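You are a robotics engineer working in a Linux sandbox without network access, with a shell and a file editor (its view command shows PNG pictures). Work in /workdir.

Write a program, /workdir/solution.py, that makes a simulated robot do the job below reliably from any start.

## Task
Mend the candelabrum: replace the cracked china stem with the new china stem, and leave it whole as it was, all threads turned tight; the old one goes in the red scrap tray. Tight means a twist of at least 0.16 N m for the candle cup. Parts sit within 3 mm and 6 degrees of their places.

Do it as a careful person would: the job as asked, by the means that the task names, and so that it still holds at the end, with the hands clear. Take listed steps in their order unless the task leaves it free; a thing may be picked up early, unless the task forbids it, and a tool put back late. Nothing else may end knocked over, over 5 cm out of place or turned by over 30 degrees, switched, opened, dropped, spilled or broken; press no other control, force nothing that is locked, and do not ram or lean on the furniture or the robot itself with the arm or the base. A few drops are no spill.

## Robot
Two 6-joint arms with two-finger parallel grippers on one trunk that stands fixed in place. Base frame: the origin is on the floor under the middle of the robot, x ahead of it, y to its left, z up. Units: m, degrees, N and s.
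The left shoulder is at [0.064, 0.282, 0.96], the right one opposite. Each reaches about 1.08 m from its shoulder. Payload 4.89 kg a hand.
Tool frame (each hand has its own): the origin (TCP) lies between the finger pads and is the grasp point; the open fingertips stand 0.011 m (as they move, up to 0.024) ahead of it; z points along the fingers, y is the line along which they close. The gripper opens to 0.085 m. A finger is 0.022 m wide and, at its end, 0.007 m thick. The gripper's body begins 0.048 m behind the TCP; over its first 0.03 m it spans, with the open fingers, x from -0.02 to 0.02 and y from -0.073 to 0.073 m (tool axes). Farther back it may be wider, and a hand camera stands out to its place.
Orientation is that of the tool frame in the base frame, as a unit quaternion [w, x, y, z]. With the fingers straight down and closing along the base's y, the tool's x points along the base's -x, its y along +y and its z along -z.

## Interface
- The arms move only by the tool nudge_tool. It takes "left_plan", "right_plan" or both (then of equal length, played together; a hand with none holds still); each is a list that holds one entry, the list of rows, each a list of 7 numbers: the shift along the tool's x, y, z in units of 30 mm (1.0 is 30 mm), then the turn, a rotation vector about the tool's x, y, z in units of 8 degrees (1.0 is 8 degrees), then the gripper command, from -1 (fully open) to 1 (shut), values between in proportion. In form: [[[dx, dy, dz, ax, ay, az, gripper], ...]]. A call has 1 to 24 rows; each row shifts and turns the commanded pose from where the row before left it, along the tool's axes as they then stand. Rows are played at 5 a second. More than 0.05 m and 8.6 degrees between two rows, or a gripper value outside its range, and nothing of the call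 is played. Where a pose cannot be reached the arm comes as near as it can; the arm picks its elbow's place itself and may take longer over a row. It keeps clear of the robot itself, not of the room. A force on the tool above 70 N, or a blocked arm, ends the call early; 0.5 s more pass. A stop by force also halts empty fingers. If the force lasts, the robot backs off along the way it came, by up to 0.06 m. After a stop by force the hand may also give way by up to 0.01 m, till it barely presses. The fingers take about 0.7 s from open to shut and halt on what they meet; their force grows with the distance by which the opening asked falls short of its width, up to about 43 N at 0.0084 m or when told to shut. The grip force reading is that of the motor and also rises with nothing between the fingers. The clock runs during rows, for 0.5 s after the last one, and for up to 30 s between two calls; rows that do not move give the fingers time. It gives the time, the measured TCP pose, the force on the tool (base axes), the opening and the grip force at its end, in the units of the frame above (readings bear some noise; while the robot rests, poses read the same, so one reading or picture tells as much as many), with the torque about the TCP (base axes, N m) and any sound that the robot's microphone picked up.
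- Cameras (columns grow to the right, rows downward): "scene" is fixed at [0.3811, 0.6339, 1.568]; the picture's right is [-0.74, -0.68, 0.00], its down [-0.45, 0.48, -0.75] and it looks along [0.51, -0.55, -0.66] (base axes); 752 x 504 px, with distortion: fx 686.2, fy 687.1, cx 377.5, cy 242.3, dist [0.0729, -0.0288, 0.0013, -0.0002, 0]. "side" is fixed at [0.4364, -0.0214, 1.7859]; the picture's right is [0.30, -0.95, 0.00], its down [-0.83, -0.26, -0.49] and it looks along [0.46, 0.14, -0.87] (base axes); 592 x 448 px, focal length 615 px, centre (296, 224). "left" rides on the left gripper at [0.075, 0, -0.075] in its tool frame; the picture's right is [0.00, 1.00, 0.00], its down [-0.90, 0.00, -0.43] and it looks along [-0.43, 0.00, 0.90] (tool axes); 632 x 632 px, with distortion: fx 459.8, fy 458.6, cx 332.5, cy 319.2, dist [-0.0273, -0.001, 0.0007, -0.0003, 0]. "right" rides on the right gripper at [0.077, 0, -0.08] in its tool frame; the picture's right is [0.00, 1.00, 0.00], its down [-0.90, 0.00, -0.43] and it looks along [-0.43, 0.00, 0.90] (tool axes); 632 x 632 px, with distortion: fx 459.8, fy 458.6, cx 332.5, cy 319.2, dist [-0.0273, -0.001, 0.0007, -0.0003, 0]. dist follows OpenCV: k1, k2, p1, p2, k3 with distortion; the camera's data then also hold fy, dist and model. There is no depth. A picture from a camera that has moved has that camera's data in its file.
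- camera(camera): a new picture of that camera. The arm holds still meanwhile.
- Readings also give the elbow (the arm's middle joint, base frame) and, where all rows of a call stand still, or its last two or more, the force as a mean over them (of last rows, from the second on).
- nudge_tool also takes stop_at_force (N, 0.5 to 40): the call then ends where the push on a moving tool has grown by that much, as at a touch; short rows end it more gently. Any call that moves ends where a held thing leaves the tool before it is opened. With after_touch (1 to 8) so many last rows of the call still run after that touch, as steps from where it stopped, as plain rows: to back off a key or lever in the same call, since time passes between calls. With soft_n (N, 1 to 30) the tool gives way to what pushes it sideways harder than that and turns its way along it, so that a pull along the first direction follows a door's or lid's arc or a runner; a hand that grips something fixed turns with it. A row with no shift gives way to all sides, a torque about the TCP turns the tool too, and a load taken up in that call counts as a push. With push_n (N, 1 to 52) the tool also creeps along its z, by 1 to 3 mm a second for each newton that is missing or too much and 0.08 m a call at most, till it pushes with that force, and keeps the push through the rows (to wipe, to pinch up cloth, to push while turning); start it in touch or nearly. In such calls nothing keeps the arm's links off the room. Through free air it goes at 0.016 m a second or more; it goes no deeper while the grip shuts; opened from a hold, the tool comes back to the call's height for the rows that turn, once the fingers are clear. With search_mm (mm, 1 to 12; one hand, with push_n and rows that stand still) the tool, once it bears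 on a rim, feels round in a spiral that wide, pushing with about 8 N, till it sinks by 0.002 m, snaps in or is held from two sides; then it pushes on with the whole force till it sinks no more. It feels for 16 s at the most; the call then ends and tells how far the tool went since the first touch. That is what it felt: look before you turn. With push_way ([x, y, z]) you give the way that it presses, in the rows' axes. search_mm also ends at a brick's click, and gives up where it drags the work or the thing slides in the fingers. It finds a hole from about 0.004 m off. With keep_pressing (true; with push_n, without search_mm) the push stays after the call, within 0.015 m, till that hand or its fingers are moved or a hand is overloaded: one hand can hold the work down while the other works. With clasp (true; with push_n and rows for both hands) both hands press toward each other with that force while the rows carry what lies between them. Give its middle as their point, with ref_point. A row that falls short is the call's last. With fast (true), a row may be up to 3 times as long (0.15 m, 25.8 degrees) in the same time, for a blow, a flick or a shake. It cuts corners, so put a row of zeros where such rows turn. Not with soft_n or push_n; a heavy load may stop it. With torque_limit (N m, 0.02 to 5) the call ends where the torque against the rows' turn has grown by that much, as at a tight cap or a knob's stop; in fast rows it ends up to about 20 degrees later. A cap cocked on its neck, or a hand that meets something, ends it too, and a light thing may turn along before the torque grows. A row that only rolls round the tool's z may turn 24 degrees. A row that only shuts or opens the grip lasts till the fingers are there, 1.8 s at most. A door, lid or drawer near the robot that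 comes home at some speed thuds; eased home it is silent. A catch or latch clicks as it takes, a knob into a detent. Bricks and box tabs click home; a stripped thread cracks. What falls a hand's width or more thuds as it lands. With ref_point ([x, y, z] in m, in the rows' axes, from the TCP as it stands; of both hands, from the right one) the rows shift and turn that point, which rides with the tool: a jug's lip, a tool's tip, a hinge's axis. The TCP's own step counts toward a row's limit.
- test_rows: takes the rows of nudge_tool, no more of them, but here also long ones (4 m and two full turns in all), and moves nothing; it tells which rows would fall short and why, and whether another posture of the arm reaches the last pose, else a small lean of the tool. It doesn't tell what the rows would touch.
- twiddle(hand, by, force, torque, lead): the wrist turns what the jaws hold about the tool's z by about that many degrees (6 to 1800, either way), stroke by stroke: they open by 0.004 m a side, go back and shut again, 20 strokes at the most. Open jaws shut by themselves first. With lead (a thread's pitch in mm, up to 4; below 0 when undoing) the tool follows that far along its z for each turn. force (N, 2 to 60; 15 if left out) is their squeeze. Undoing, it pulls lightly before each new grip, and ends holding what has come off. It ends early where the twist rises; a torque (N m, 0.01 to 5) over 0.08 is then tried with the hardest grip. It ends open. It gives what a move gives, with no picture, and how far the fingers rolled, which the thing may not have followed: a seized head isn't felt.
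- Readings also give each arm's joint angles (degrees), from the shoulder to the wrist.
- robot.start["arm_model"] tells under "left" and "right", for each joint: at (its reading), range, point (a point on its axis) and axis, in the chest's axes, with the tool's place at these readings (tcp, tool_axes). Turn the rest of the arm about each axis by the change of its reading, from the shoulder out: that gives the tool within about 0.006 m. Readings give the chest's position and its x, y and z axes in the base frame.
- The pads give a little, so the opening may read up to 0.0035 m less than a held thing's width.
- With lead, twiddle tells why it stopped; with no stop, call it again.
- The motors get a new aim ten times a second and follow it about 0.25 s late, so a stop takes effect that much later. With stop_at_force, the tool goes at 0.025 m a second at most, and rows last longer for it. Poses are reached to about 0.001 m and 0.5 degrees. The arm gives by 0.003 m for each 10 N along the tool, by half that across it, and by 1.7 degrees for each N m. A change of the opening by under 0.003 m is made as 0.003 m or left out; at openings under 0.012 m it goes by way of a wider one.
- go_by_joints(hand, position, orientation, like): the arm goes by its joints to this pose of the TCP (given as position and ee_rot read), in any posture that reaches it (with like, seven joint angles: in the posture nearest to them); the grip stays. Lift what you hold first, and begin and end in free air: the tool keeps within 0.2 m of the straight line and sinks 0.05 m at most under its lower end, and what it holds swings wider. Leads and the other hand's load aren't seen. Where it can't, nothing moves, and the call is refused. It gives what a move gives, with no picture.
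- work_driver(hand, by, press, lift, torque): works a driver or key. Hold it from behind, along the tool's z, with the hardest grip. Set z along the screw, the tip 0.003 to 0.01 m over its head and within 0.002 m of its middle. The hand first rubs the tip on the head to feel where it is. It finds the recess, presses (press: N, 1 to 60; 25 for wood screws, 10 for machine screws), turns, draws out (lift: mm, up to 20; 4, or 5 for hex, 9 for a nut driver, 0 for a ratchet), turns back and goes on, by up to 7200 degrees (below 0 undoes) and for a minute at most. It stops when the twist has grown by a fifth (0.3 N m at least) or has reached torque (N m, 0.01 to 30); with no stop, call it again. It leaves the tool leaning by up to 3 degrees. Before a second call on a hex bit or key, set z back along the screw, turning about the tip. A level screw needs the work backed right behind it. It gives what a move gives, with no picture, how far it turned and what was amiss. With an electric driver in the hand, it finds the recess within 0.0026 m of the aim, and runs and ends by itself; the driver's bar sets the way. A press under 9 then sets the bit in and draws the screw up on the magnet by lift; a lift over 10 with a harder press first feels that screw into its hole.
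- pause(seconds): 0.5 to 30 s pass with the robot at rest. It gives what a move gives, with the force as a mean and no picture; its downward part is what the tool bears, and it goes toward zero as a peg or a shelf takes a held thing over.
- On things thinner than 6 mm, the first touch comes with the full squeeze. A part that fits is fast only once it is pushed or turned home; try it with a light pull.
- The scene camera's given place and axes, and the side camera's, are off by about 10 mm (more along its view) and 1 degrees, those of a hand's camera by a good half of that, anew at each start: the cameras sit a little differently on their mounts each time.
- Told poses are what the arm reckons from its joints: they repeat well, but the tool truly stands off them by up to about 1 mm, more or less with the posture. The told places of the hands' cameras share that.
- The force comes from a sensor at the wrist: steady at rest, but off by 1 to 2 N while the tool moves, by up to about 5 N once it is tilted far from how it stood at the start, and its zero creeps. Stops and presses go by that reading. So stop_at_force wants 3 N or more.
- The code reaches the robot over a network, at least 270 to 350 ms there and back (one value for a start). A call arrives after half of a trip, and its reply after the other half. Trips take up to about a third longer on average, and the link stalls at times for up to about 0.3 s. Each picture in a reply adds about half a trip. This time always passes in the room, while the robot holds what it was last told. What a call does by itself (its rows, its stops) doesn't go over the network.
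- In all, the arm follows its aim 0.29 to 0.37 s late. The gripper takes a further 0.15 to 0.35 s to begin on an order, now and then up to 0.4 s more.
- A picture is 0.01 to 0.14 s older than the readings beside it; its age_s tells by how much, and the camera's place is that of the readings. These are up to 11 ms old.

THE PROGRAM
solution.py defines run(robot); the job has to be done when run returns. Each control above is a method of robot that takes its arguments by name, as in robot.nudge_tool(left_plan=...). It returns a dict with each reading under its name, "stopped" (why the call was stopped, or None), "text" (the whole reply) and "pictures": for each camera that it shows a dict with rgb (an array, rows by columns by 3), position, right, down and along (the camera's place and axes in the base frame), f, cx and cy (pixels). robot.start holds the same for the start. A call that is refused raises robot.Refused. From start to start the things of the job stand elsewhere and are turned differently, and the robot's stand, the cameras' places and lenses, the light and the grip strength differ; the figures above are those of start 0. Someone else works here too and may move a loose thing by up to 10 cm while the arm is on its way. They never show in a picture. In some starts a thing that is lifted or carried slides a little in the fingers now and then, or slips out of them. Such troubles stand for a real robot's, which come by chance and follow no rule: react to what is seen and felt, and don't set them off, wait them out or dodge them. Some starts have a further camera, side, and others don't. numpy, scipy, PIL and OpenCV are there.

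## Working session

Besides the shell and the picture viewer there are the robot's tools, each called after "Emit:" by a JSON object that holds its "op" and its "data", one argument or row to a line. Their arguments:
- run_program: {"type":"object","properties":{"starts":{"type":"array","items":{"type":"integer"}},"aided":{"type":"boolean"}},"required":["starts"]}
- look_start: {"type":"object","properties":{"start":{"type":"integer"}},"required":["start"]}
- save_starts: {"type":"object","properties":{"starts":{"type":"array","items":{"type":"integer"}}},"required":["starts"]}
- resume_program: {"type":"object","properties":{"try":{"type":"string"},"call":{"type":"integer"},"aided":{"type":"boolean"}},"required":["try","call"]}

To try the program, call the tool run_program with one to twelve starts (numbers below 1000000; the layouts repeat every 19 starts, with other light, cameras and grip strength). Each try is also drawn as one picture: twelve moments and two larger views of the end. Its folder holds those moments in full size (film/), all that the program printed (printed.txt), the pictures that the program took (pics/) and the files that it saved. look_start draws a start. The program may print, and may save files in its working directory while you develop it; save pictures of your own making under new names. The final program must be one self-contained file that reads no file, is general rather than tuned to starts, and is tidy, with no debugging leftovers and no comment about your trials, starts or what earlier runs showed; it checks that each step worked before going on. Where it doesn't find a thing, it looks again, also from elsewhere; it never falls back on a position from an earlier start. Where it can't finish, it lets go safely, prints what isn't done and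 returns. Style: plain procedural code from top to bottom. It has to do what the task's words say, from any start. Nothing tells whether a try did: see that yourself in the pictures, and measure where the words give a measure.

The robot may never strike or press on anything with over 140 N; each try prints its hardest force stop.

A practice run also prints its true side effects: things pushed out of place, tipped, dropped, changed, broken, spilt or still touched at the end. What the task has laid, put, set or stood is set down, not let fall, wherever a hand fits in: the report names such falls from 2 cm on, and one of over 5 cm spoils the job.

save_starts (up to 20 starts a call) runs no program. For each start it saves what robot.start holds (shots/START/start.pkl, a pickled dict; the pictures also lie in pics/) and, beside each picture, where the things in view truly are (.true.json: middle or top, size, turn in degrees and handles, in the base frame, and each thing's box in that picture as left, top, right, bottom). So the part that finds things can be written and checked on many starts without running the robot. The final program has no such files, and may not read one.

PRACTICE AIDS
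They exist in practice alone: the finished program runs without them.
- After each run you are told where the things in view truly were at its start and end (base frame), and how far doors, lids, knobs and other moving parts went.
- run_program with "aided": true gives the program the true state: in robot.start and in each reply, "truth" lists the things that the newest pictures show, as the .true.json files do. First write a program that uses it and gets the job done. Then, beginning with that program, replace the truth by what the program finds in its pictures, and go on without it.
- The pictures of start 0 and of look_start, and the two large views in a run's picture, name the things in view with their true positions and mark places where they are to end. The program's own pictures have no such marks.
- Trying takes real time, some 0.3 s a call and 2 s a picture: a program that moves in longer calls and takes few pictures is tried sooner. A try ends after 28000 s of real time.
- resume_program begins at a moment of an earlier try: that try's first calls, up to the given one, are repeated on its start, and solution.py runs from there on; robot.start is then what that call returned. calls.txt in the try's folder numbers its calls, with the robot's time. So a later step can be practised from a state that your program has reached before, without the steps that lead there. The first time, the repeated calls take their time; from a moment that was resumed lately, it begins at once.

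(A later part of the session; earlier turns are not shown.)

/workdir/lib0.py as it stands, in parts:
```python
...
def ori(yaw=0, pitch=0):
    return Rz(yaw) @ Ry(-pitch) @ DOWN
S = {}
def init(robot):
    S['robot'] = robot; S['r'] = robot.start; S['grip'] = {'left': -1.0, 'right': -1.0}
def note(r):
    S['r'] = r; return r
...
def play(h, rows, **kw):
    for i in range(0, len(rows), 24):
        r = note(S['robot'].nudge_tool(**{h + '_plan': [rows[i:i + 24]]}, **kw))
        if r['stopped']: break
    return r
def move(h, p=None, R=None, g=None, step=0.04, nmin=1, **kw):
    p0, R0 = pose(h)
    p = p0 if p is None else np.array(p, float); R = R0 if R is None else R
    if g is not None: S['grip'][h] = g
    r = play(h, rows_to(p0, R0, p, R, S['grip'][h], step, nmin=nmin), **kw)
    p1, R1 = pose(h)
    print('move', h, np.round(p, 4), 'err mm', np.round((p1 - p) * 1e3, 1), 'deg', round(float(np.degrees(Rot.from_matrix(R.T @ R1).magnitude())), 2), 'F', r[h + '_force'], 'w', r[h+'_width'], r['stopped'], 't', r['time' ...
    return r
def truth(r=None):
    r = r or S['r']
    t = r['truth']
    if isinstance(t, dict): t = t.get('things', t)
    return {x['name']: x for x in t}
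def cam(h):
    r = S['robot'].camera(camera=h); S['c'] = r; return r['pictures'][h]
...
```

View /workdir/v/a.png

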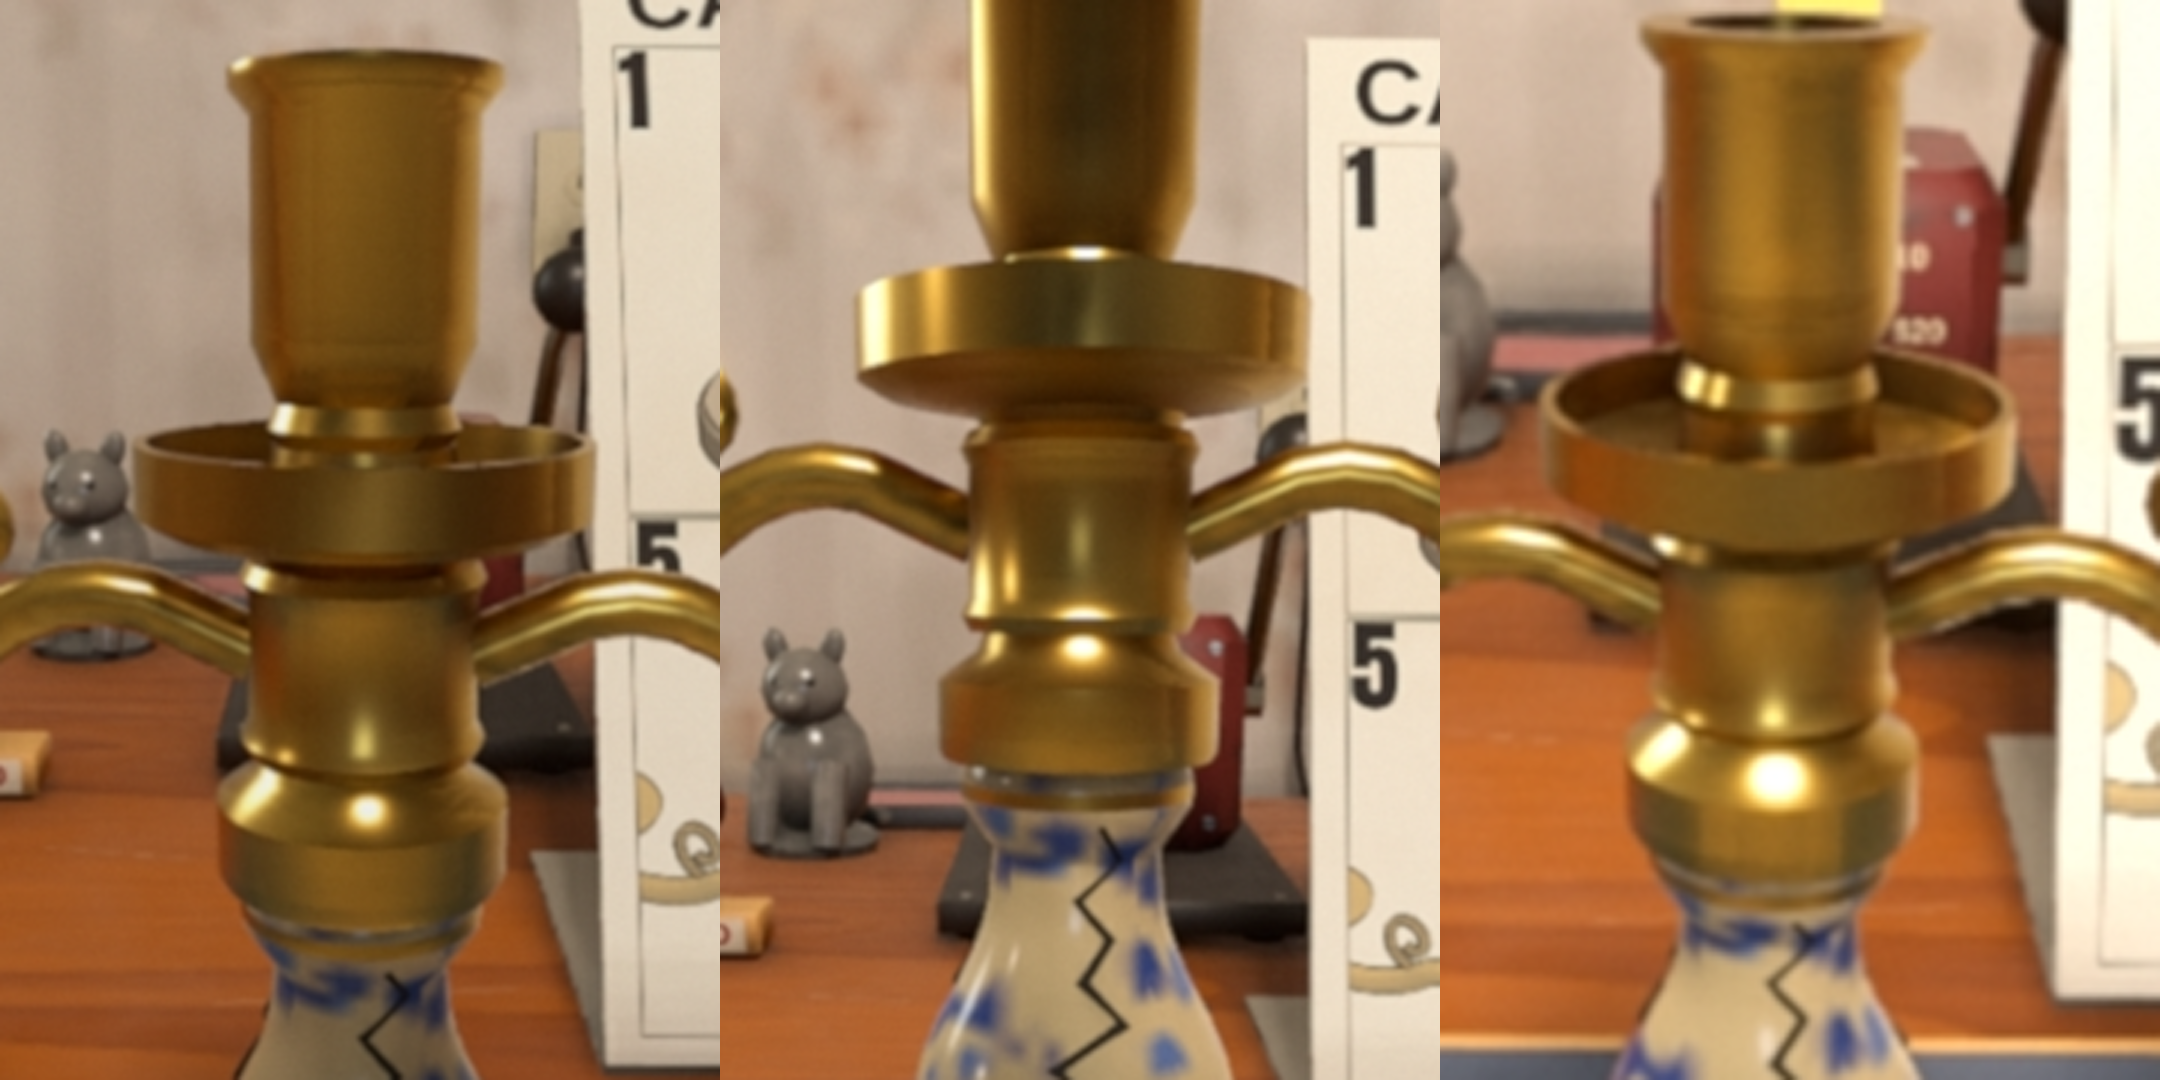

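View /workdir/v/b.png

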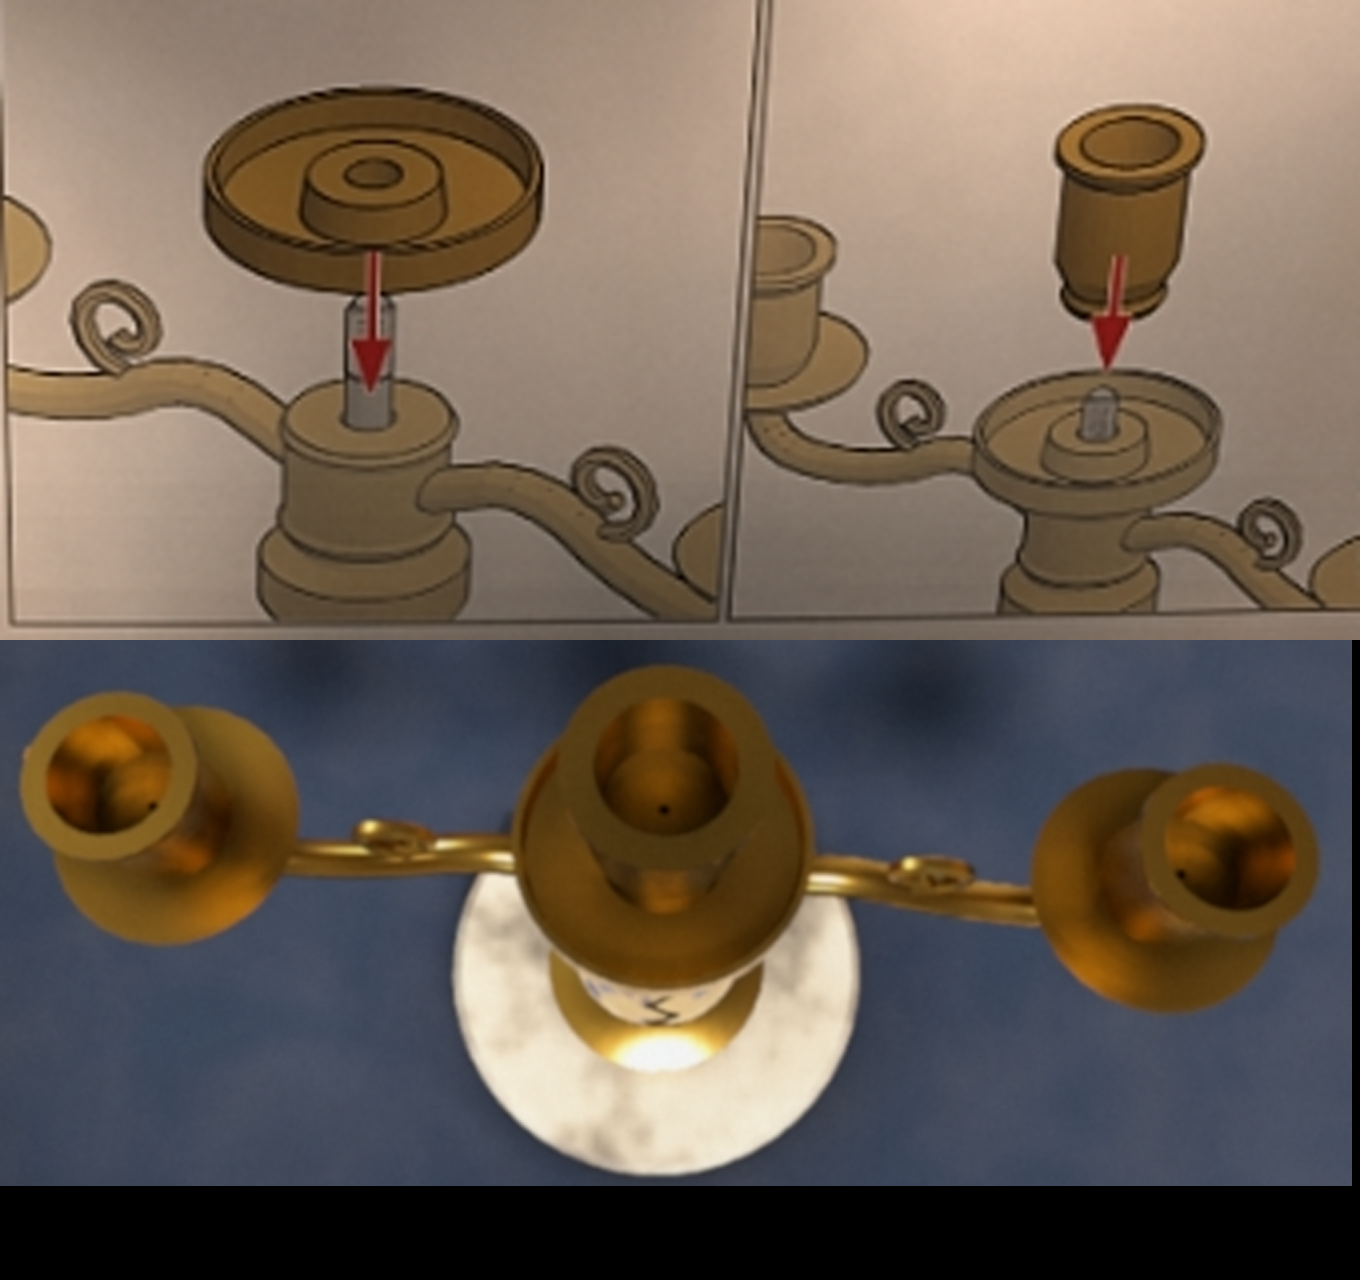

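```bash
cd /workdir; cat >> lib0.py <<'E'
def G(w): return float(np.clip(1 - 2 * w / 0.085, -1, 1))
def grip(h, w, n=1, **kw):
    S['grip'][h] = G(w)
    r = play(h, [[0, 0, 0, 0, 0, 0, G(w)]] * n, **kw)
    print('grip', w, '->', r[h + '_width'], r[h + '_finger_force'], 'F', r[h + '_force'], r[h + '_torque'], r['stopped'], 't', r['time'])
    return r
SKIP = ('left_', 'right_', 'chest', 'time', 'left joints', 'right joints')
def extra(r):
    return ' | '.join(l for l in r['text'].split('\n') if not l.startswith(SKIP))
def show(*names, r=None):
    T = truth(r)
    for n in T:
        if any(k in n for k in names): print('   T', n, T[n].get('centre'), T[n].get('yaw'), T[n].get('tilt'), T[n].get('foot_top_z'))
def twid(h, **kw):
    r = note(S['robot'].twiddle(hand=h, **kw))
    print('twiddle', kw, r[h + '_position'], r[h + '_ee_rot'], 'w', r[h + '_width'], r[h + '_finger_force'], 'F', r[h + '_force'], r[h + '_torque'], 't', r['time'], extra(r))
    return r
E
cat > ex.py <<'E'
def run(robot):
    init(robot)
    T = truth()
    c = np.array(T['marble foot']['centre'])
    h='left'
    move(h, [c[0], c[1], 1.04], ori(0,0), G(0.05))
    move(h, [c[0], c[1], 0.975], ori(0,0), step=0.02)
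    move(h, [c[0], c[1], 0.975], ori(0,0), step=0.02)
    cam(h); show('cup','foot','arm','pan','stem','collar', r=S['c'])
    for i in range(8):
        r=twid(h, by=-180, force=30, lead=-2)
        print(r.keys()) if i==0 else 0
        cam(h); show('cup','foot','arm', r=S['c'])
        if 'off' in extra(r): break
E
cat lib0.py ex.py > solution.py
```

```text
(no output)
```

Emit:
{"op": "run_program", "data": {
  "starts": [2],
  "aided": true
}}

```text
start 2: the program ran to its end; ended at 213 s after 20 calls; force stops 0; side effects: none; picture: runs/004_start2/film.png
truly, at the start (base frame, m): marble foot middle [0.762, 0.204, 0.859], turned -94.0 degrees; new china stem middle [0.712, -0.111, 0.809], turned -105.0 degrees; brass collar middle [0.762, 0.204, 0.891], turned -94.0 degrees; brass arm piece middle [0.762, 0.204, 0.927], turned -94.0 degrees; drip pan middle [0.762, 0.204, 0.93], turned -94.0 degrees; candle cup middle [0.762, 0.204, 0.958], turned -94.0 degrees; cracked china stem middle [0.762, 0.204, 0.843], turned -94.0 degrees; red scrap tray top [0.788, -0.217, 0.773], turned -90.0 degrees
truly, at the end (base frame, m): marble foot middle [0.762, 0.204, 0.859], turned -94.0 degrees; new china stem middle [0.712, -0.111, 0.809], turned -105.0 degrees; brass collar middle [0.762, 0.204, 0.891], turned -93.0 degrees; brass arm piece middle [0.762, 0.204, 0.927], turned -93.0 degrees; drip pan middle [0.762, 0.204, 0.93], turned -93.0 degrees; candle cup middle [0.762, 0.204, 0.963], turned -99.0 degrees; cracked china stem middle [0.762, 0.204, 0.843], turned -93.0 degrees; red scrap tray top [0.788, -0.217, 0.773], turned -90.0 degrees; blue felt board middle [0.761, 0.118, 0.773], turned -90.0 degrees; candelabrum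 leaflet middle [0.98, -0.07, 0.905], turned -90.0 degrees; rubber stamp middle [1.11, 0.35, 0.797], turned -90.0 degrees; lot card middle [1.09, 0.02, 0.76], turned -90.0 degrees; dull flower brooch middle [1.0, 0.51, 0.764], turned 90.0 degrees
0 | strokes: 3
   T marble foot [0.762, 0.204, 0.859] -94.0 0 [0.769, 0.949]
   T brass arm piece [0.762, 0.204, 0.927] -94.0 0 [0.898, 0.956]
   T candle cup [0.762, 0.204, 0.96] -94.0 0 [0.938, 0.981]
twiddle {'by': -180, 'force': 30, 'lead': -2} [0.7622, 0.2034, 0.9768] [0.004, -0.002, 1.0, 0.005] w 0.0455 0.1 F [0.1, -0.1, -0.4] [0.01, 0.02, 0.0] t 82.7 fingers rolled: -180.0 | strokes: 3
   T marble foot [0.762, 0.204, 0.859] -94.0 0 [0.769, 0.949]
   T brass arm piece [0.762, 0.204, 0.927] -94.0 0 [0.898, 0.956]
   T candle cup [0.762, 0.204, 0.96] 86.0 0 [0.939, 0.982]
twiddle {'by': -180, 'force': 30, 'lead': -2} [0.762, 0.2035, 0.9774] [0.003, -0.003, 1.0, 0.009] w 0.0455 0.2 F [0.4, 0.3, -0.8] [-0.06, 0.06, 0.0] t 107.6 fingers rolled: -180.0 | strokes: 3
   T marble foot [0.762, 0.204, 0.859] -94.0 0 [0.769, 0.949]
   T brass arm piece [0.762, 0.204, 0.927] -94.0 0 [0.898, 0.956]
   T candle cup [0.762, 0.204, 0.961] -94.0 0 [0.939, 0.982]
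twiddle {'by': -180, 'force': 30, 'lead': -2} [0.7623, 0.2034, 0.9778] [0.002, -0.006, 1.0, 0.015] w 0.0455 0.1 F [0.2, 0.0, -0.3] [0.0, 0.04, 0.0] t 132.9 fingers rolled: -180.0 | strokes: 3
   T marble foot [0.762, 0.204, 0.859] -94.0 0 [0.769, 0.949]
   T brass arm piece [0.762, 0.204, 0.927] -94.0 0 [0.898, 0.956]
   T candle cup [0.762, 0.204, 0.961] 85.0 0 [0.94, 0.983]
twiddle {'by': -180, 'force': 30, 'lead': -2} [0.7621, 0.2034, 0.9789] [0.003, -0.006, 1.0, 0.018] w 0.0455 0.1 F [-0.2, 0.5, -0.4] [-0.09, -0.03, 0.0] t 159.0 fingers rolled: -180.0 | strokes: 3
   T marble foot [0.762, 0.204, 0.859] -94.0 0 [0.769, 0.949]
   T brass arm piece [0.762, 0.204, 0.927] -94.0 0 [0.898, 0.956]
   T candle cup [0.762, 0.204, 0.962] -96.0 0 [0.941, 0.984]
twiddle {'by': -180, 'force': 30, 'lead': -2} [0.762, 0.2035, 0.9798] [0.003, -0.003, 1.0, 0.02] w 0.0455 0.0 F [-0.1, 0.5, -0.8] [-0.07, -0.02, -0.01] t 185.1 fingers rolled: -180.0 | strokes: 3
   T marble foot [0.762, 0.204, 0.859] -94.0 0 [0.769, 0.949]
   T brass arm piece [0.762, 0.204, 0.927] -94.0 0 [0.898, 0.956]
   T candle cup [0.762, 0.204, 0.963] 82.0 0 [0.941, 0.984]
twiddle {'by': -180, 'force': 30, 'lead': -2} [0.7625, 0.2034, 0.9803] [0.002, -0.002, 1.0, 0.024] w 0.0455 0.1 F [-0.4, 0.2, -0.5] [-0.04, -0.06, -0.01] t 212.2 fingers rolled: -180.0 | strokes: 3
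   T marble foot [0.762, 0.204, 0.859] -94.0 0 [0.769, 0.949]
   T brass arm piece [0.762, 0.204, 0.927] -93.0 0 [0.898, 0.956]
   T candle cup [0.762, 0.204, 0.963] -99.0 0 [0.942, 0.985]
```

```bash
cd /workdir; cat $(ls -d runs/* | tail -1)/printed.txt
```

```text
move left [0.762 0.204 1.04 ] err mm [-0.5 -0.5 -0.3] deg 0.16 F [-0.1, 0.4, -0.4] w 0.0503 None t 2.5
move left [0.762 0.204 0.975] err mm [ 0.2  0.1 -0.2] deg 0.0 F [-0.1, 0.2, 0.2] w 0.0503 None t 4.2
move left [0.762 0.204 0.975] err mm [0.1 0.2 0. ] deg 0.0 F [-0.2, 0.2, 0.0] w 0.0503 None t 5.4
   T marble foot [0.762, 0.204, 0.859] -94.0 0 [0.769, 0.949]
   T new china stem [0.712, -0.111, 0.809] -105.0 0 [0.769, 0.849]
   T brass collar [0.762, 0.204, 0.891] -94.0 0 [0.883, 0.899]
   T brass arm piece [0.762, 0.204, 0.927] -94.0 0 [0.898, 0.956]
   T drip pan [0.762, 0.204, 0.93] -94.0 0 [0.923, 0.937]
   T candle cup [0.762, 0.204, 0.958] -94.0 0 [0.937, 0.98]
   T cracked china stem [0.762, 0.204, 0.843] -94.0 0 [0.803, 0.883]
twiddle {'by': -180, 'force': 30, 'lead': -2} [0.762, 0.2034, 0.9765] [0.002, -0.002, 1.0, 0.001] w 0.0455 0.1 F [0.0, 0.2, -0.6] [-0.04, 0.0, 0.01] t 30.8 fingers rolled: -180.0 | strokes: 3
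dict_keys(['stopped', 'text', 'time', 'left_position', 'left_ee_rot', 'left_force', 'left_mean force', 'left_torque', 'left_width', 'left_finger_force', 'left_joint angles', 'left_elbow', 'right_position', 'right_ee_rot', 'right_force', 'right_mean force', 'right_torque', 'right_width', 'right_finger_force', 'right_joint angles', 'right_elbow', 'chest position', 'chest axes', 'fingers rolled', 'strokes', 'truth', 'pictures'])
   T marble foot [0.762, 0.204, 0.859] -94.0 0 [0.769, 0.949]
   T brass arm piece [0.762, 0.204, 0.927] -94.0 0 [0.898, 0.956]
   T candle cup [0.762, 0.204, 0.959] 87.0 0 [0.937, 0.98]
twiddle {'by': -180, 'force': 30, 'lead': -2} [0.7622, 0.2033, 0.9769] [0.003, -0.004, 1.0, 0.002] w 0.0455 0.1 F [0.0, -0.1, -0.4] [0.0, 0.02, 0.01] t 56.9 fingers rolled: -180.0 | strokes: 3
   T marble foot [0.762, 0.204, 0.859] -94.0 0 [0.769, 0.949]
   T brass arm piece [0.762, 0.204, 0.927] -94.0 0 [0.898, 0.956]
   T candle cup [0.762, 0.204, 0.96] -94.0 0 [0.938, 0.981]
twiddle {'by': -180, 'force': 30, 'lead': -2} [0.7622, 0.2034, 0.9768] [0.004, -0.002, 1.0, 0.005] w 0.0455 0.1 F [0.1, -0.1, -0.4] [0.01, 0.02, 0.0] t 82.7 fingers rolled: -180.0 | strokes: 3
   T marble foot [0.762, 0.204, 0.859] -94.0 0 [0.769, 0.949]
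   T brass arm piece [0.762, 0.204, 0.927] -94.0 0 [0.898, 0.956]
   T candle cup [0.762, 0.204, 0.96] 86.0 0 [0.939, 0.982]
twiddle {'by': -180, 'force': 30, 'lead': -2} [0.762, 0.2035, 0.9774] [0.003, -0.003, 1.0, 0.009] w 0.0455 0.2 F [0.4, 0.3, -0.8] [-0.06, 0.06, 0.0] t 107.6 fingers rolled: -180.0 | strokes: 3
   T marble foot [0.762, 0.204, 0.859] -94.0 0 [0.769, 0.949]
   T brass arm piece [0.762, 0.204, 0.927] -94.0 0 [0.898, 0.956]
   T candle cup [0.762, 0.204, 0.961] -94.0 0 [0.939, 0.982]
twiddle {'by': -180, 'force': 30, 'lead': -2} [0.7623, 0.2034, 0.9778] [0.002, -0.006, 1.0, 0.015] w 0.0455 0.1 F [0.2, 0.0, -0.3] [0.0, 0.04, 0.0] t 132.9 fingers rolled: -180.0 | strokes: 3
   T marble foot [0.762, 0.204, 0.859] -94.0 0 [0.769, 0.949]
   T brass arm piece [0.762, 0.204, 0.927] -94.0 0 [0.898, 0.956]
   T candle cup [0.762, 0.204, 0.961] 85.0 0 [0.94, 0.983]
twiddle {'by': -180, 'force': 30, 'lead': -2} [0.7621, 0.2034, 0.9789] [0.003, -0.006, 1.0, 0.018] w 0.0455 0.1 F [-0.2, 0.5, -0.4] [-0.09, -0.03, 0.0] t 159.0 fingers rolled: -180.0 | strokes: 3
   T marble foot [0.762, 0.204, 0.859] -94.0 0 [0.769, 0.949]
   T brass arm piece [0.762, 0.204, 0.927] -94.0 0 [0.898, 0.956]
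   T candle cup [0.762, 0.204, 0.962] -96.0 0 [0.941, 0.984]
twiddle {'by': -180, 'force': 30, 'lead': -2} [0.762, 0.2035, 0.9798] [0.003, -0.003, 1.0, 0.02] w 0.0455 0.0 F [-0.1, 0.5, -0.8] [-0.07, -0.02, -0.01] t 185.1 fingers rolled: -180.0 | strokes: 3
   T marble foot [0.762, 0.204, 0.859] -94.0 0 [0.769, 0.949]
   T brass arm piece [0.762, 0.204, 0.927] -94.0 0 [0.898, 0.956]
   T candle cup [0.762, 0.204, 0.963] 82.0 0 [0.941, 0.984]
twiddle {'by': -180, 'force': 30, 'lead': -2} [0.7625, 0.2034, 0.9803] [0.002, -0.002, 1.0, 0.024] w 0.0455 0.1 F [-0.4, 0.2, -0.5] [-0.04, -0.06, -0.01] t 212.2 fingers rolled: -180.0 | strokes: 3
   T marble foot [0.762, 0.204, 0.859] -94.0 0 [0.769, 0.949]
   T brass arm piece [0.762, 0.204, 0.927] -93.0 0 [0.898, 0.956]
   T candle cup [0.762, 0.204, 0.963] -99.0 0 [0.942, 0.985]
```

```bash
cd /workdir; cat > ex.py <<'E'
def run(robot):
    init(robot)
    h='left'
    for i in range(8):
        r=twid(h, by=-360, force=20, lead=-1.25)
        cam(h); show('cup', r=S['c'])
        if r['left_finger_force']>3: break
    print(r['text'])
E
cat lib0.py ex.py > solution.py
```

```text
(no output)
```

Emit:
{"op": "resume_program", "data": {
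  "try": "runs/004_start2",
  "call": 19,
  "aided": true
}}

```text
start 2: the program ran to its end; ended at 335 s after 6 calls; force stops 0; side effects: cb cup is still touched; picture: runs/005_start2/film.png
truly, at the start (base frame, m): marble foot middle [0.762, 0.204, 0.859], turned -94.0 degrees; new china stem middle [0.712, -0.111, 0.809], turned -105.0 degrees; brass collar middle [0.762, 0.204, 0.891], turned -94.0 degrees; brass arm piece middle [0.762, 0.204, 0.927], turned -94.0 degrees; drip pan middle [0.762, 0.204, 0.93], turned -94.0 degrees; candle cup middle [0.762, 0.204, 0.958], turned -94.0 degrees; cracked china stem middle [0.762, 0.204, 0.843], turned -94.0 degrees; red scrap tray top [0.788, -0.217, 0.773], turned -90.0 degrees
truly, at the end (base frame, m): marble foot middle [0.761, 0.204, 0.859], turned -91.0 degrees; new china stem middle [0.712, -0.111, 0.809], turned -105.0 degrees; brass collar middle [0.761, 0.204, 0.891], turned -91.0 degrees; brass arm piece middle [0.761, 0.204, 0.927], turned -91.0 degrees; drip pan middle [0.761, 0.204, 0.93], turned -91.0 degrees; candle cup middle [0.76, 0.203, 0.971], turned -170.0 degrees; cracked china stem middle [0.761, 0.204, 0.843], turned -91.0 degrees; red scrap tray top [0.788, -0.217, 0.773], turned -90.0 degrees; blue felt board middle [0.761, 0.118, 0.773], turned -90.0 degrees; candelabrum leaflet middle [0.98, -0.07, 0.905], turned -90.0 degrees; rubber stamp middle [1.11, 0.35, 0.797], turned -90.0 degrees; lot card middle [1.09, 0.02, 0.76], turned -90.0 degrees
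twiddle {'by': -360, 'force': 20, 'lead': -1.25} [0.7619, 0.2034, 0.9821] [0.001, -0.003, 1.0, 0.022] w 0.0455 0.1 F [-0.2, -0.1, -0.6] [0.0, -0.03, -0.01] t 255.3 fingers rolled: -360.0 | strokes: 4
   T candle cup [0.762, 0.204, 0.965] -101.0 0 [0.943, 0.986]
twiddle {'by': -360, 'force': 20, 'lead': -1.25} [0.7619, 0.2036, 0.9831] [0.001, -0.003, 1.0, 0.02] w 0.0455 0.0 F [-0.4, 0.1, -0.7] [-0.02, -0.04, -0.01] t 299.1 fingers rolled: -360.0 | strokes: 4
   T candle cup [0.762, 0.204, 0.966] -102.0 0 [0.944, 0.987]
twiddle {'by': -360, 'force': 20, 'lead': -1.25} [0.7586, 0.2021, 0.9899] [-0.017, 0.941, -0.339, -0.008] w 0.0311 26.4 F [-0.1, 0.4, -1.2] [-0.07, 0.0, -0.01] t 334.1 fingers rolled: -321.0 | strokes: 5 | stopped: it has come off its thread and is still held
   T candle cup [0.76, 0.203, 0.971] -170.0 4 [0.948, 0.994]
time: 334.1
left_position: [0.7586, 0.2021, 0.9899]
left_ee_rot: [-0.017, 0.941, -0.339, -0.008]
left_force: [-0.1, 0.4, -1.2]
left_torque: [-0.07, 0.0, -0.01]
left_width: 0.0311
left_finger_force: 26.4
left_joint angles: [7.5, 34.2, 0.0, 67.4, 101.2, 92.1, 147.9]
left_elbow: [0.296, 0.3819, 1.3111]
right_position: [0.5428, -0.1415, 1.1465]
right_ee_rot: [0.0, 0.0, 1.0, 0.0]
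right_force: [-0.4, 0.8, -0.6]
right_torque: [-0.08, -0.09, 0.02]
right_width: 0.0851
right_finger_force: 0.1
right_joint angles: [16.1, 6.6, 0.0, 82.4, 89.1, 90.0, 16.1]
right_elbow: [0.105, -0.4001, 1.3822]
chest position: [-0.0002, 0.0, 0.9601]
chest axes: [[1.0, 0.0, 0.0], [0.0, 1.0, 0.0], [0.0, 0.0, 1.0]]
fingers rolled: -321.0
strokes: 5
stopped: it has come off its thread and is still held
```

```bash
cd /workdir; cat > lib0.py <<'E'
import numpy as np, cv2
from scipy.spatial.transform import Rotation as Rot

def quat_R(q):
    return Rot.from_quat([q[1], q[2], q[3], q[0]]).as_matrix()
def R_quat(R):
    x, y, z, w = Rot.from_matrix(R).as_quat()
    return [float(w), float(x), float(y), float(z)]
DOWN = np.diag([-1.0, 1.0, -1.0])
def Rz(a): return Rot.from_euler('z', a, degrees=True).as_matrix()
def Ry(a): return Rot.from_euler('y', a, degrees=True).as_matrix()
def Rx(a): return Rot.from_euler('x', a, degrees=True).as_matrix()
def ori(yaw=0, pitch=0):
    return Rz(yaw) @ Ry(-pitch) @ DOWN
S = {}
LOG = open('log.txt', 'w')
def log(*a):
    print(*a, file=LOG, flush=True)
def init(robot):
    S['robot'] = robot; S['r'] = robot.start; S['grip'] = {'left': -1.0, 'right': -1.0}
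def note(r):
    S['r'] = r; return r
def pose(h):
    r = S['r']; return np.array(r[h + '_position']), quat_R(r[h + '_ee_rot'])
def rows_to(p0, R0, p1, R1, g, step=0.04, turn=8.0, nmin=1):
    rv = Rot.from_matrix(R0.T @ R1).as_rotvec()
    n = int(max(nmin, np.ceil(np.linalg.norm(p1 - p0) / step), np.ceil(np.degrees(np.linalg.norm(rv)) / turn)))
    rows = []; R = R0
    for i in range(n):
        d = R.T @ (p1 - p0) / n
        rows.append([*(d / 0.03), *(np.degrees(rv) / n / 8), g])
        R = R @ Rot.from_rotvec(rv / n).as_matrix()
    return [[float(v) for v in r] for r in rows]
def play(h, rows, **kw):
    for i in range(0, len(rows), 24):
        r = note(S['robot'].nudge_tool(**{h + '_plan': [rows[i:i + 24]]}, **kw))
        if r['stopped']: break
    return r
def G(w): return float(np.clip(1 - 2 * w / 0.085, -1, 1))
def rd(r,h='left'): return f"F{r.get(h+'_mean force', r[h+'_force'])} M{r[h+'_torque']} w {r[h+'_width']} {r[h+'_finger_force']} t{r['time']} {extra(r)}"
def move(h, p=None, R=None, w=None, step=0.04, nmin=1, rest=0, **kw):
    p0, R0 = pose(h)
    p = p0 if p is None else np.array(p, float); R = R0 if R is None else R
    if w is not None: S['grip'][h] = G(w)
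    r = play(h, rows_to(p0, R0, p, R, S['grip'][h], step, nmin=nmin)+[[0]*6+[S['grip'][h]]]*rest, **kw)
    p1, R1 = pose(h)
    log('move', np.round(p, 4), 'err', np.round((p1 - p) * 1e3, 1), round(float(np.degrees(Rot.from_matrix(R.T @ R1).magnitude())), 2), rd(r,h))
    return r
def truth(r=None):
    r = r or S['r']
    t = r['truth']
    if isinstance(t, dict): t = t.get('things', t)
    return {x['name']: x for x in t}
def cam(h):
    r = S['robot'].camera(camera=h); S['c'] = r; return r['pictures'][h]
def look_at(h, target, dist, yaw, pitch, off=(0, 0)):
    R = ori(yaw, pitch)
    c = np.array(target) - dist * R @ np.array([-0.43, 0, 0.903])
    return c - R @ np.array([0.075, 0, -0.075]), R
def grip(h, w, n=1, **kw):
    S['grip'][h] = G(w)
    r = play(h, [[0, 0, 0, 0, 0, 0, G(w)]] * n, **kw)
    log('grip', w, r[h+'_position'], rd(r,h))
    return r
SKIP = ('left_', 'right_', 'chest', 'time', 'left joints', 'right joints')
def extra(r):
    return ' | '.join(l for l in r['text'].split('\n') if not l.startswith(SKIP))
def show(*names, r=None):
    T = truth(r)
    for n in T:
        if any(k in n for k in names): log('   T', n, T[n].get('centre'), T[n].get('yaw'), T[n].get('tilt'), T[n].get('foot_top_z'))
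def roll(h, a, step=22.5, **kw):
    n=int(np.ceil(abs(a)/step))
    r=play(h, [[0,0,0,0,0,a/n/8,S['grip'][h]]]*n, **kw)
    log('roll', a, r[h+'_position'], r[h+'_ee_rot'], rd(r,h))
    return r
def tip(w):
    return 0.024 - (0.05689 - np.sqrt(0.05715**2 - (w/2 - 0.0055)**2))*0.013/0.01333
E
cat > ex.py <<'E'
def run(robot):
    init(robot)
    T = truth()
    c = np.array(T['marble foot']['centre'])
    h='left'
    move(h, [c[0], c[1], 1.04], ori(-90,0), 0.045)
    z=0.978
    for i in range(16):
        move(h, [c[0], c[1], z], ori(-90,0), step=0.02, rest=2)
        grip(h, 0, 3)
        move(h, [c[0], c[1], z+0.0012], ori(-90,0), rest=3)
        if i==0:
            for k in range(6): roll(h,-2)
            roll(h,-168)
        else: roll(h,-180)
        if i>=10:
            move(h, [c[0], c[1], z+0.0025], ori(90,0), rest=3)
        if i%4==0 or i>=10: show('cup','foot','arm', r=robot.camera(camera='scene'))
        if i>=12 and abs(S['r']['left_force'][2])<2.5: break
        grip(h, 0.045)
        roll(h,180)
        z+=0.000625
E
cat lib0.py ex.py > solution.py
```

```text
(no output)
```

Emit:
{"op": "run_program", "data": {
  "starts": [2],
  "aided": true
}}

```text
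start 2: the program ran to its end; ended at 177 s after 92 calls; force stops 0; side effects: cb cup is still touched; picture: runs/006_start2/film.png
truly, at the start (base frame, m): marble foot middle [0.762, 0.204, 0.859], turned -94.0 degrees; new china stem middle [0.712, -0.111, 0.809], turned -105.0 degrees; brass collar middle [0.762, 0.204, 0.891], turned -94.0 degrees; brass arm piece middle [0.762, 0.204, 0.927], turned -94.0 degrees; drip pan middle [0.762, 0.204, 0.93], turned -94.0 degrees; candle cup middle [0.762, 0.204, 0.958], turned -94.0 degrees; cracked china stem middle [0.762, 0.204, 0.843], turned -94.0 degrees; red scrap tray top [0.788, -0.217, 0.773], turned -90.0 degrees
truly, at the end (base frame, m): marble foot middle [0.762, 0.205, 0.859], turned -93.0 degrees; new china stem middle [0.712, -0.111, 0.809], turned -105.0 degrees; brass collar middle [0.762, 0.205, 0.891], turned -93.0 degrees; brass arm piece middle [0.762, 0.205, 0.927], turned -93.0 degrees; drip pan middle [0.762, 0.205, 0.93], turned -93.0 degrees; candle cup middle [0.762, 0.205, 0.968], turned 87.0 degrees; cracked china stem middle [0.762, 0.205, 0.843], turned -93.0 degrees; red scrap tray top [0.788, -0.217, 0.773], turned -90.0 degrees; blue felt board middle [0.761, 0.118, 0.773], turned -90.0 degrees; candelabrum leaflet middle [0.98, -0.07, 0.905], turned -90.0 degrees; rubber stamp middle [1.11, 0.35, 0.797], turned -90.0 degrees; lot card middle [1.09, 0.02, 0.76], turned -90.0 degrees; dull flower brooch middle [1.0, 0.51, 0.764], turned 90.0 degrees
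```

```bash
cd /workdir; D=$(ls -d runs/* | tail -1); ls $D; head -32 $D/log.txt; echo ...; tail -32 $D/log.txt
```

```text
calls.txt
film
film.png
log.txt
pics
printed.txt
solution.py
move [0.762 0.204 1.04 ] err [-0.4 -0.2  1. ] 0.33 F[-0.1, 0.0, -0.2] M[-0.01, -0.01, -0.01] w 0.0451 0.1 t3.2 
move [0.762 0.204 0.978] err [ 0.4 -0.2 -0.6] 0.36 F[0.03, 0.16, -0.24] M[0.0, -0.01, 0.0] w 0.0451 0.1 t5.4 
grip 0 [0.7621, 0.2037, 0.9778] F[-0.93, -0.11, 0.61] M[0.01, -0.02, 0.0] w 0.0311 26.6 t7.6 
move [0.762  0.204  0.9792] err [ 0.2 -0.2 -1.4] 0.32 F[-2.31, -2.11, -0.98] M[0.04, -0.03, 0.01] w 0.0311 26.4 t9.3 
roll -2 [0.7621, 0.2037, 0.9778] [0.002, 0.695, 0.719, -0.001] F[-1.0, -0.4, -1.6] M[-0.04, -0.02, -0.09] w 0.0311 27.0 t10.6 
roll -2 [0.7622, 0.2038, 0.9778] [0.002, 0.683, 0.73, -0.002] F[-2.2, -2.0, -2.1] M[-0.01, 0.01, -0.07] w 0.0311 27.1 t11.7 
roll -2 [0.7622, 0.2037, 0.9778] [0.003, 0.67, 0.742, -0.001] F[-1.4, -0.4, -1.5] M[-0.04, -0.02, -0.09] w 0.0311 27.1 t12.9 
roll -2 [0.7622, 0.2037, 0.9778] [0.003, 0.657, 0.753, -0.001] F[-0.5, 0.1, -3.0] M[-0.01, -0.02, -0.08] w 0.0311 27.2 t14.1 
roll -2 [0.7622, 0.2037, 0.9778] [0.002, 0.644, 0.765, -0.001] F[-1.1, -0.1, -1.3] M[-0.03, -0.02, -0.05] w 0.0311 27.2 t15.3 
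roll -2 [0.7621, 0.2037, 0.9778] [0.0, 0.631, 0.776, 0.001] F[-0.4, 0.4, -2.8] M[0.02, -0.03, -0.06] w 0.0311 26.7 t16.4 
roll -168 [0.7624, 0.2034, 0.9783] [0.001, 0.708, -0.706, 0.001] F[0.7, -3.2, -2.3] M[-0.04, 0.03, -0.02] w 0.0311 26.4 t19.1 
   T marble foot [0.762, 0.204, 0.859] -94.0 0 [0.769, 0.949]
   T brass arm piece [0.762, 0.204, 0.927] -93.0 0 [0.898, 0.956]
   T candle cup [0.762, 0.204, 0.959] 86.0 0 [0.938, 0.981]
grip 0.045 [0.7626, 0.203, 0.9782] F[0.09, 0.01, -0.58] M[-0.02, 0.03, 0.01] w 0.0448 0.1 t22.0 
roll 180 [0.7621, 0.2045, 0.9791] [-0.001, 0.708, 0.706, -0.001] F[0.0, 0.1, -0.4] M[-0.01, 0.0, 0.01] w 0.0448 0.1 t24.5 
move [0.762  0.204  0.9786] err [ 0.5 -0.7 -0.1] 0.16 F[0.07, 0.2, -0.48] M[-0.05, 0.0, 0.01] w 0.0448 0.1 t26.1 
grip 0 [0.7624, 0.2034, 0.9786] F[-0.36, 0.22, 0.03] M[-0.07, 0.04, 0.02] w 0.0311 26.5 t28.2 
move [0.762  0.204  0.9798] err [ 0.1 -0.4 -1.1] 0.32 F[2.4, -1.29, -2.21] M[-0.04, 0.18, 0.03] w 0.0311 26.9 t30.0 
roll -180 [0.7623, 0.2037, 0.9789] [0.001, -0.707, 0.708, -0.002] F[2.4, -1.4, -1.7] M[0.02, 0.02, -0.02] w 0.0311 26.3 t32.7 
grip 0.045 [0.7616, 0.2041, 0.9791] F[0.62, -0.56, -0.67] M[0.03, 0.01, 0.0] w 0.0448 0.1 t34.0 
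roll 180 [0.7617, 0.2043, 0.9799] [0.001, 0.706, 0.708, 0.0] F[0.1, -0.2, -0.3] M[0.02, 0.01, 0.01] w 0.0448 0.0 t36.7 
move [0.762  0.204  0.9792] err [ 0.3 -0.2 -0.4] 0.34 F[-0.12, 0.15, -0.19] M[-0.03, -0.02, 0.01] w 0.0448 0.0 t38.3 
grip 0 [0.7625, 0.2038, 0.979] F[0.47, 0.09, 0.38] M[-0.02, -0.02, 0.02] w 0.0311 26.8 t40.4 
move [0.762  0.204  0.9804] err [ 0.3 -0.1 -1.4] 0.2 F[2.83, -1.66, -2.06] M[-0.02, -0.03, 0.03] w 0.0311 26.9 t42.3 
roll -180 [0.7619, 0.2039, 0.9798] [0.0, 0.708, -0.706, 0.001] F[3.1, -2.1, -3.3] M[0.01, 0.04, -0.02] w 0.0311 26.8 t44.8 
grip 0.045 [0.7624, 0.2036, 0.9796] F[0.52, -0.19, -0.58] M[0.02, 0.09, 0.01] w 0.0448 0.1 t47.2 
roll 180 [0.7615, 0.2041, 0.9807] [-0.001, 0.708, 0.706, 0.0] F[-0.2, 0.1, -0.5] M[-0.03, -0.01, 0.01] w 0.0448 0.1 t49.8 
move [0.762  0.204  0.9799] err [-0.3  0.1 -0.2] 0.11 F[-0.27, 0.21, -0.63] M[-0.06, -0.04, 0.01] w 0.0448 0.1 t51.5 
grip 0 [0.762, 0.2041, 0.9799] F[0.9, 0.07, -0.41] M[0.0, 0.02, 0.01] w 0.0311 26.8 t53.6 
move [0.762  0.204  0.9811] err [ 0.   0.1 -1.2] 0.11 F[0.24, 0.07, -2.83] M[-0.02, -0.01, 0.0] w 0.0311 26.7 t55.5 
roll -180 [0.7622, 0.2036, 0.9808] [0.002, -0.707, 0.708, -0.001] F[0.6, -0.1, 0.4] M[0.0, 0.18, -0.03] w 0.0311 26.7 t58.1 
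...
move [0.762  0.204  0.9848] err [ 0.2 -0.1 -0.9] 0.2 F[0.65, -0.39, -0.12] M[0.02, 0.19, 0.03] w 0.0311 26.7 t129.3 
roll -180 [0.762, 0.204, 0.9844] [-0.001, 0.707, -0.707, 0.003] F[2.9, -1.9, -0.6] M[-0.07, 0.0, -0.02] w 0.0311 26.9 t131.9 
grip 0.045 [0.7618, 0.2041, 0.9843] F[0.68, -0.37, -0.93] M[-0.04, 0.0, 0.0] w 0.0448 0.2 t133.5 
roll 180 [0.7617, 0.2041, 0.9842] [0.0, 0.71, 0.704, 0.0] F[-0.1, 0.1, -0.7] M[-0.02, -0.01, 0.0] w 0.0448 0.0 t136.1 
move [0.762  0.204  0.9842] err [-0.3  0.1 -0. ] 0.08 F[-0.01, 0.11, -0.83] M[-0.02, 0.01, 0.0] w 0.0448 0.0 t137.7 
grip 0 [0.762, 0.2041, 0.9843] F[1.06, 0.0, -0.39] M[-0.02, 0.04, 0.02] w 0.0311 26.8 t139.6 
move [0.762  0.204  0.9854] err [ 0.1  0.1 -1. ] 0.08 F[0.36, -0.04, -2.33] M[-0.03, -0.01, 0.02] w 0.0311 26.1 t141.4 
roll -180 [0.7621, 0.2039, 0.9851] [-0.001, 0.708, -0.706, 0.001] F[-0.8, 0.0, -0.3] M[-0.06, 0.1, -0.02] w 0.0311 26.9 t143.9 
move [0.762  0.204  0.9867] err [ 0.1 -0.1 -1.6] 0.23 F[0.09, 0.1, -5.02] M[-0.05, 0.02, 0.01] w 0.0311 26.9 t145.7 
   T marble foot [0.762, 0.205, 0.859] -93.0 0 [0.769, 0.949]
   T brass arm piece [0.762, 0.205, 0.927] -93.0 0 [0.898, 0.956]
   T candle cup [0.762, 0.205, 0.965] 87.0 0 [0.944, 0.987]
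grip 0.045 [0.7621, 0.2039, 0.9851] F[-0.13, 0.21, -1.05] M[-0.04, 0.03, 0.0] w 0.0448 0.0 t148.4 
roll 180 [0.7617, 0.2041, 0.987] [-0.001, 0.708, 0.706, 0.0] F[-0.4, 0.3, -0.8] M[-0.06, -0.05, 0.0] w 0.0448 0.2 t151.1 
move [0.762  0.204  0.9849] err [0.2 0.  0.5] 0.11 F[0.06, 0.21, -0.48] M[-0.04, 0.03, 0.0] w 0.0448 0.1 t152.6 
grip 0 [0.762, 0.2041, 0.9858] F[0.34, 0.13, -0.01] M[-0.06, 0.06, 0.0] w 0.0311 26.9 t154.6 
move [0.762  0.204  0.9861] err [ 0.1  0.  -0.3] 0.26 F[-0.38, 0.2, -0.06] M[-0.08, -0.21, 0.02] w 0.0311 26.5 t156.4 
roll -180 [0.7622, 0.2039, 0.9862] [-0.001, -0.707, 0.707, -0.001] F[-0.5, 0.9, 2.7] M[-0.08, -0.03, -0.02] w 0.0311 27.3 t159.1 
move [0.762  0.204  0.9874] err [ 0.3 -0.1 -1.2] 0.11 F[-0.59, 0.68, -0.42] M[-0.16, -0.17, 0.02] w 0.0311 26.7 t160.9 
   T marble foot [0.762, 0.205, 0.859] -93.0 0 [0.769, 0.949]
   T brass arm piece [0.762, 0.205, 0.927] -93.0 0 [0.898, 0.956]
   T candle cup [0.762, 0.205, 0.966] -93.0 0 [0.944, 0.987]
grip 0.045 [0.7623, 0.2039, 0.9862] F[-0.25, 0.54, -0.6] M[-0.11, 0.0, 0.0] w 0.0448 0.0 t163.3 
roll 180 [0.7623, 0.2039, 0.9862] [-0.001, 0.707, 0.707, -0.001] F[-0.2, 0.4, -0.6] M[-0.07, -0.02, 0.0] w 0.0448 0.1 t166.2 
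move [0.762  0.204  0.9855] err [ 0.2 -0.2  0.6] 0.16 F[-0.18, 0.2, -0.51] M[-0.07, -0.07, 0.0] w 0.0448 0.1 t167.8 
grip 0 [0.7622, 0.2039, 0.9863] F[-0.29, 0.21, -0.12] M[-0.04, 0.01, 0.0] w 0.0311 26.7 t170.0 
move [0.762  0.204  0.9867] err [ 0.1 -0.1 -0.4] 0.16 F[2.05, -1.5, -0.23] M[-0.07, -0.05, 0.01] w 0.0311 27.0 t171.8 
roll -180 [0.7619, 0.204, 0.9863] [-0.001, 0.708, -0.706, 0.001] F[0.0, 0.2, 0.0] M[-0.08, 0.03, 0.0] w 0.0311 26.4 t174.3 
move [0.762 0.204 0.988] err [-0.3  0.1  0.4] 0.16 F[0.13, 0.36, -1.43] M[-0.05, 0.0, -0.01] w 0.0311 27.2 t176.1 
   T marble foot [0.762, 0.205, 0.859] -93.0 0 [0.769, 0.949]
   T brass arm piece [0.762, 0.205, 0.927] -93.0 0 [0.898, 0.956]
   T candle cup [0.762, 0.205, 0.968] 87.0 0 [0.946, 0.989]
```

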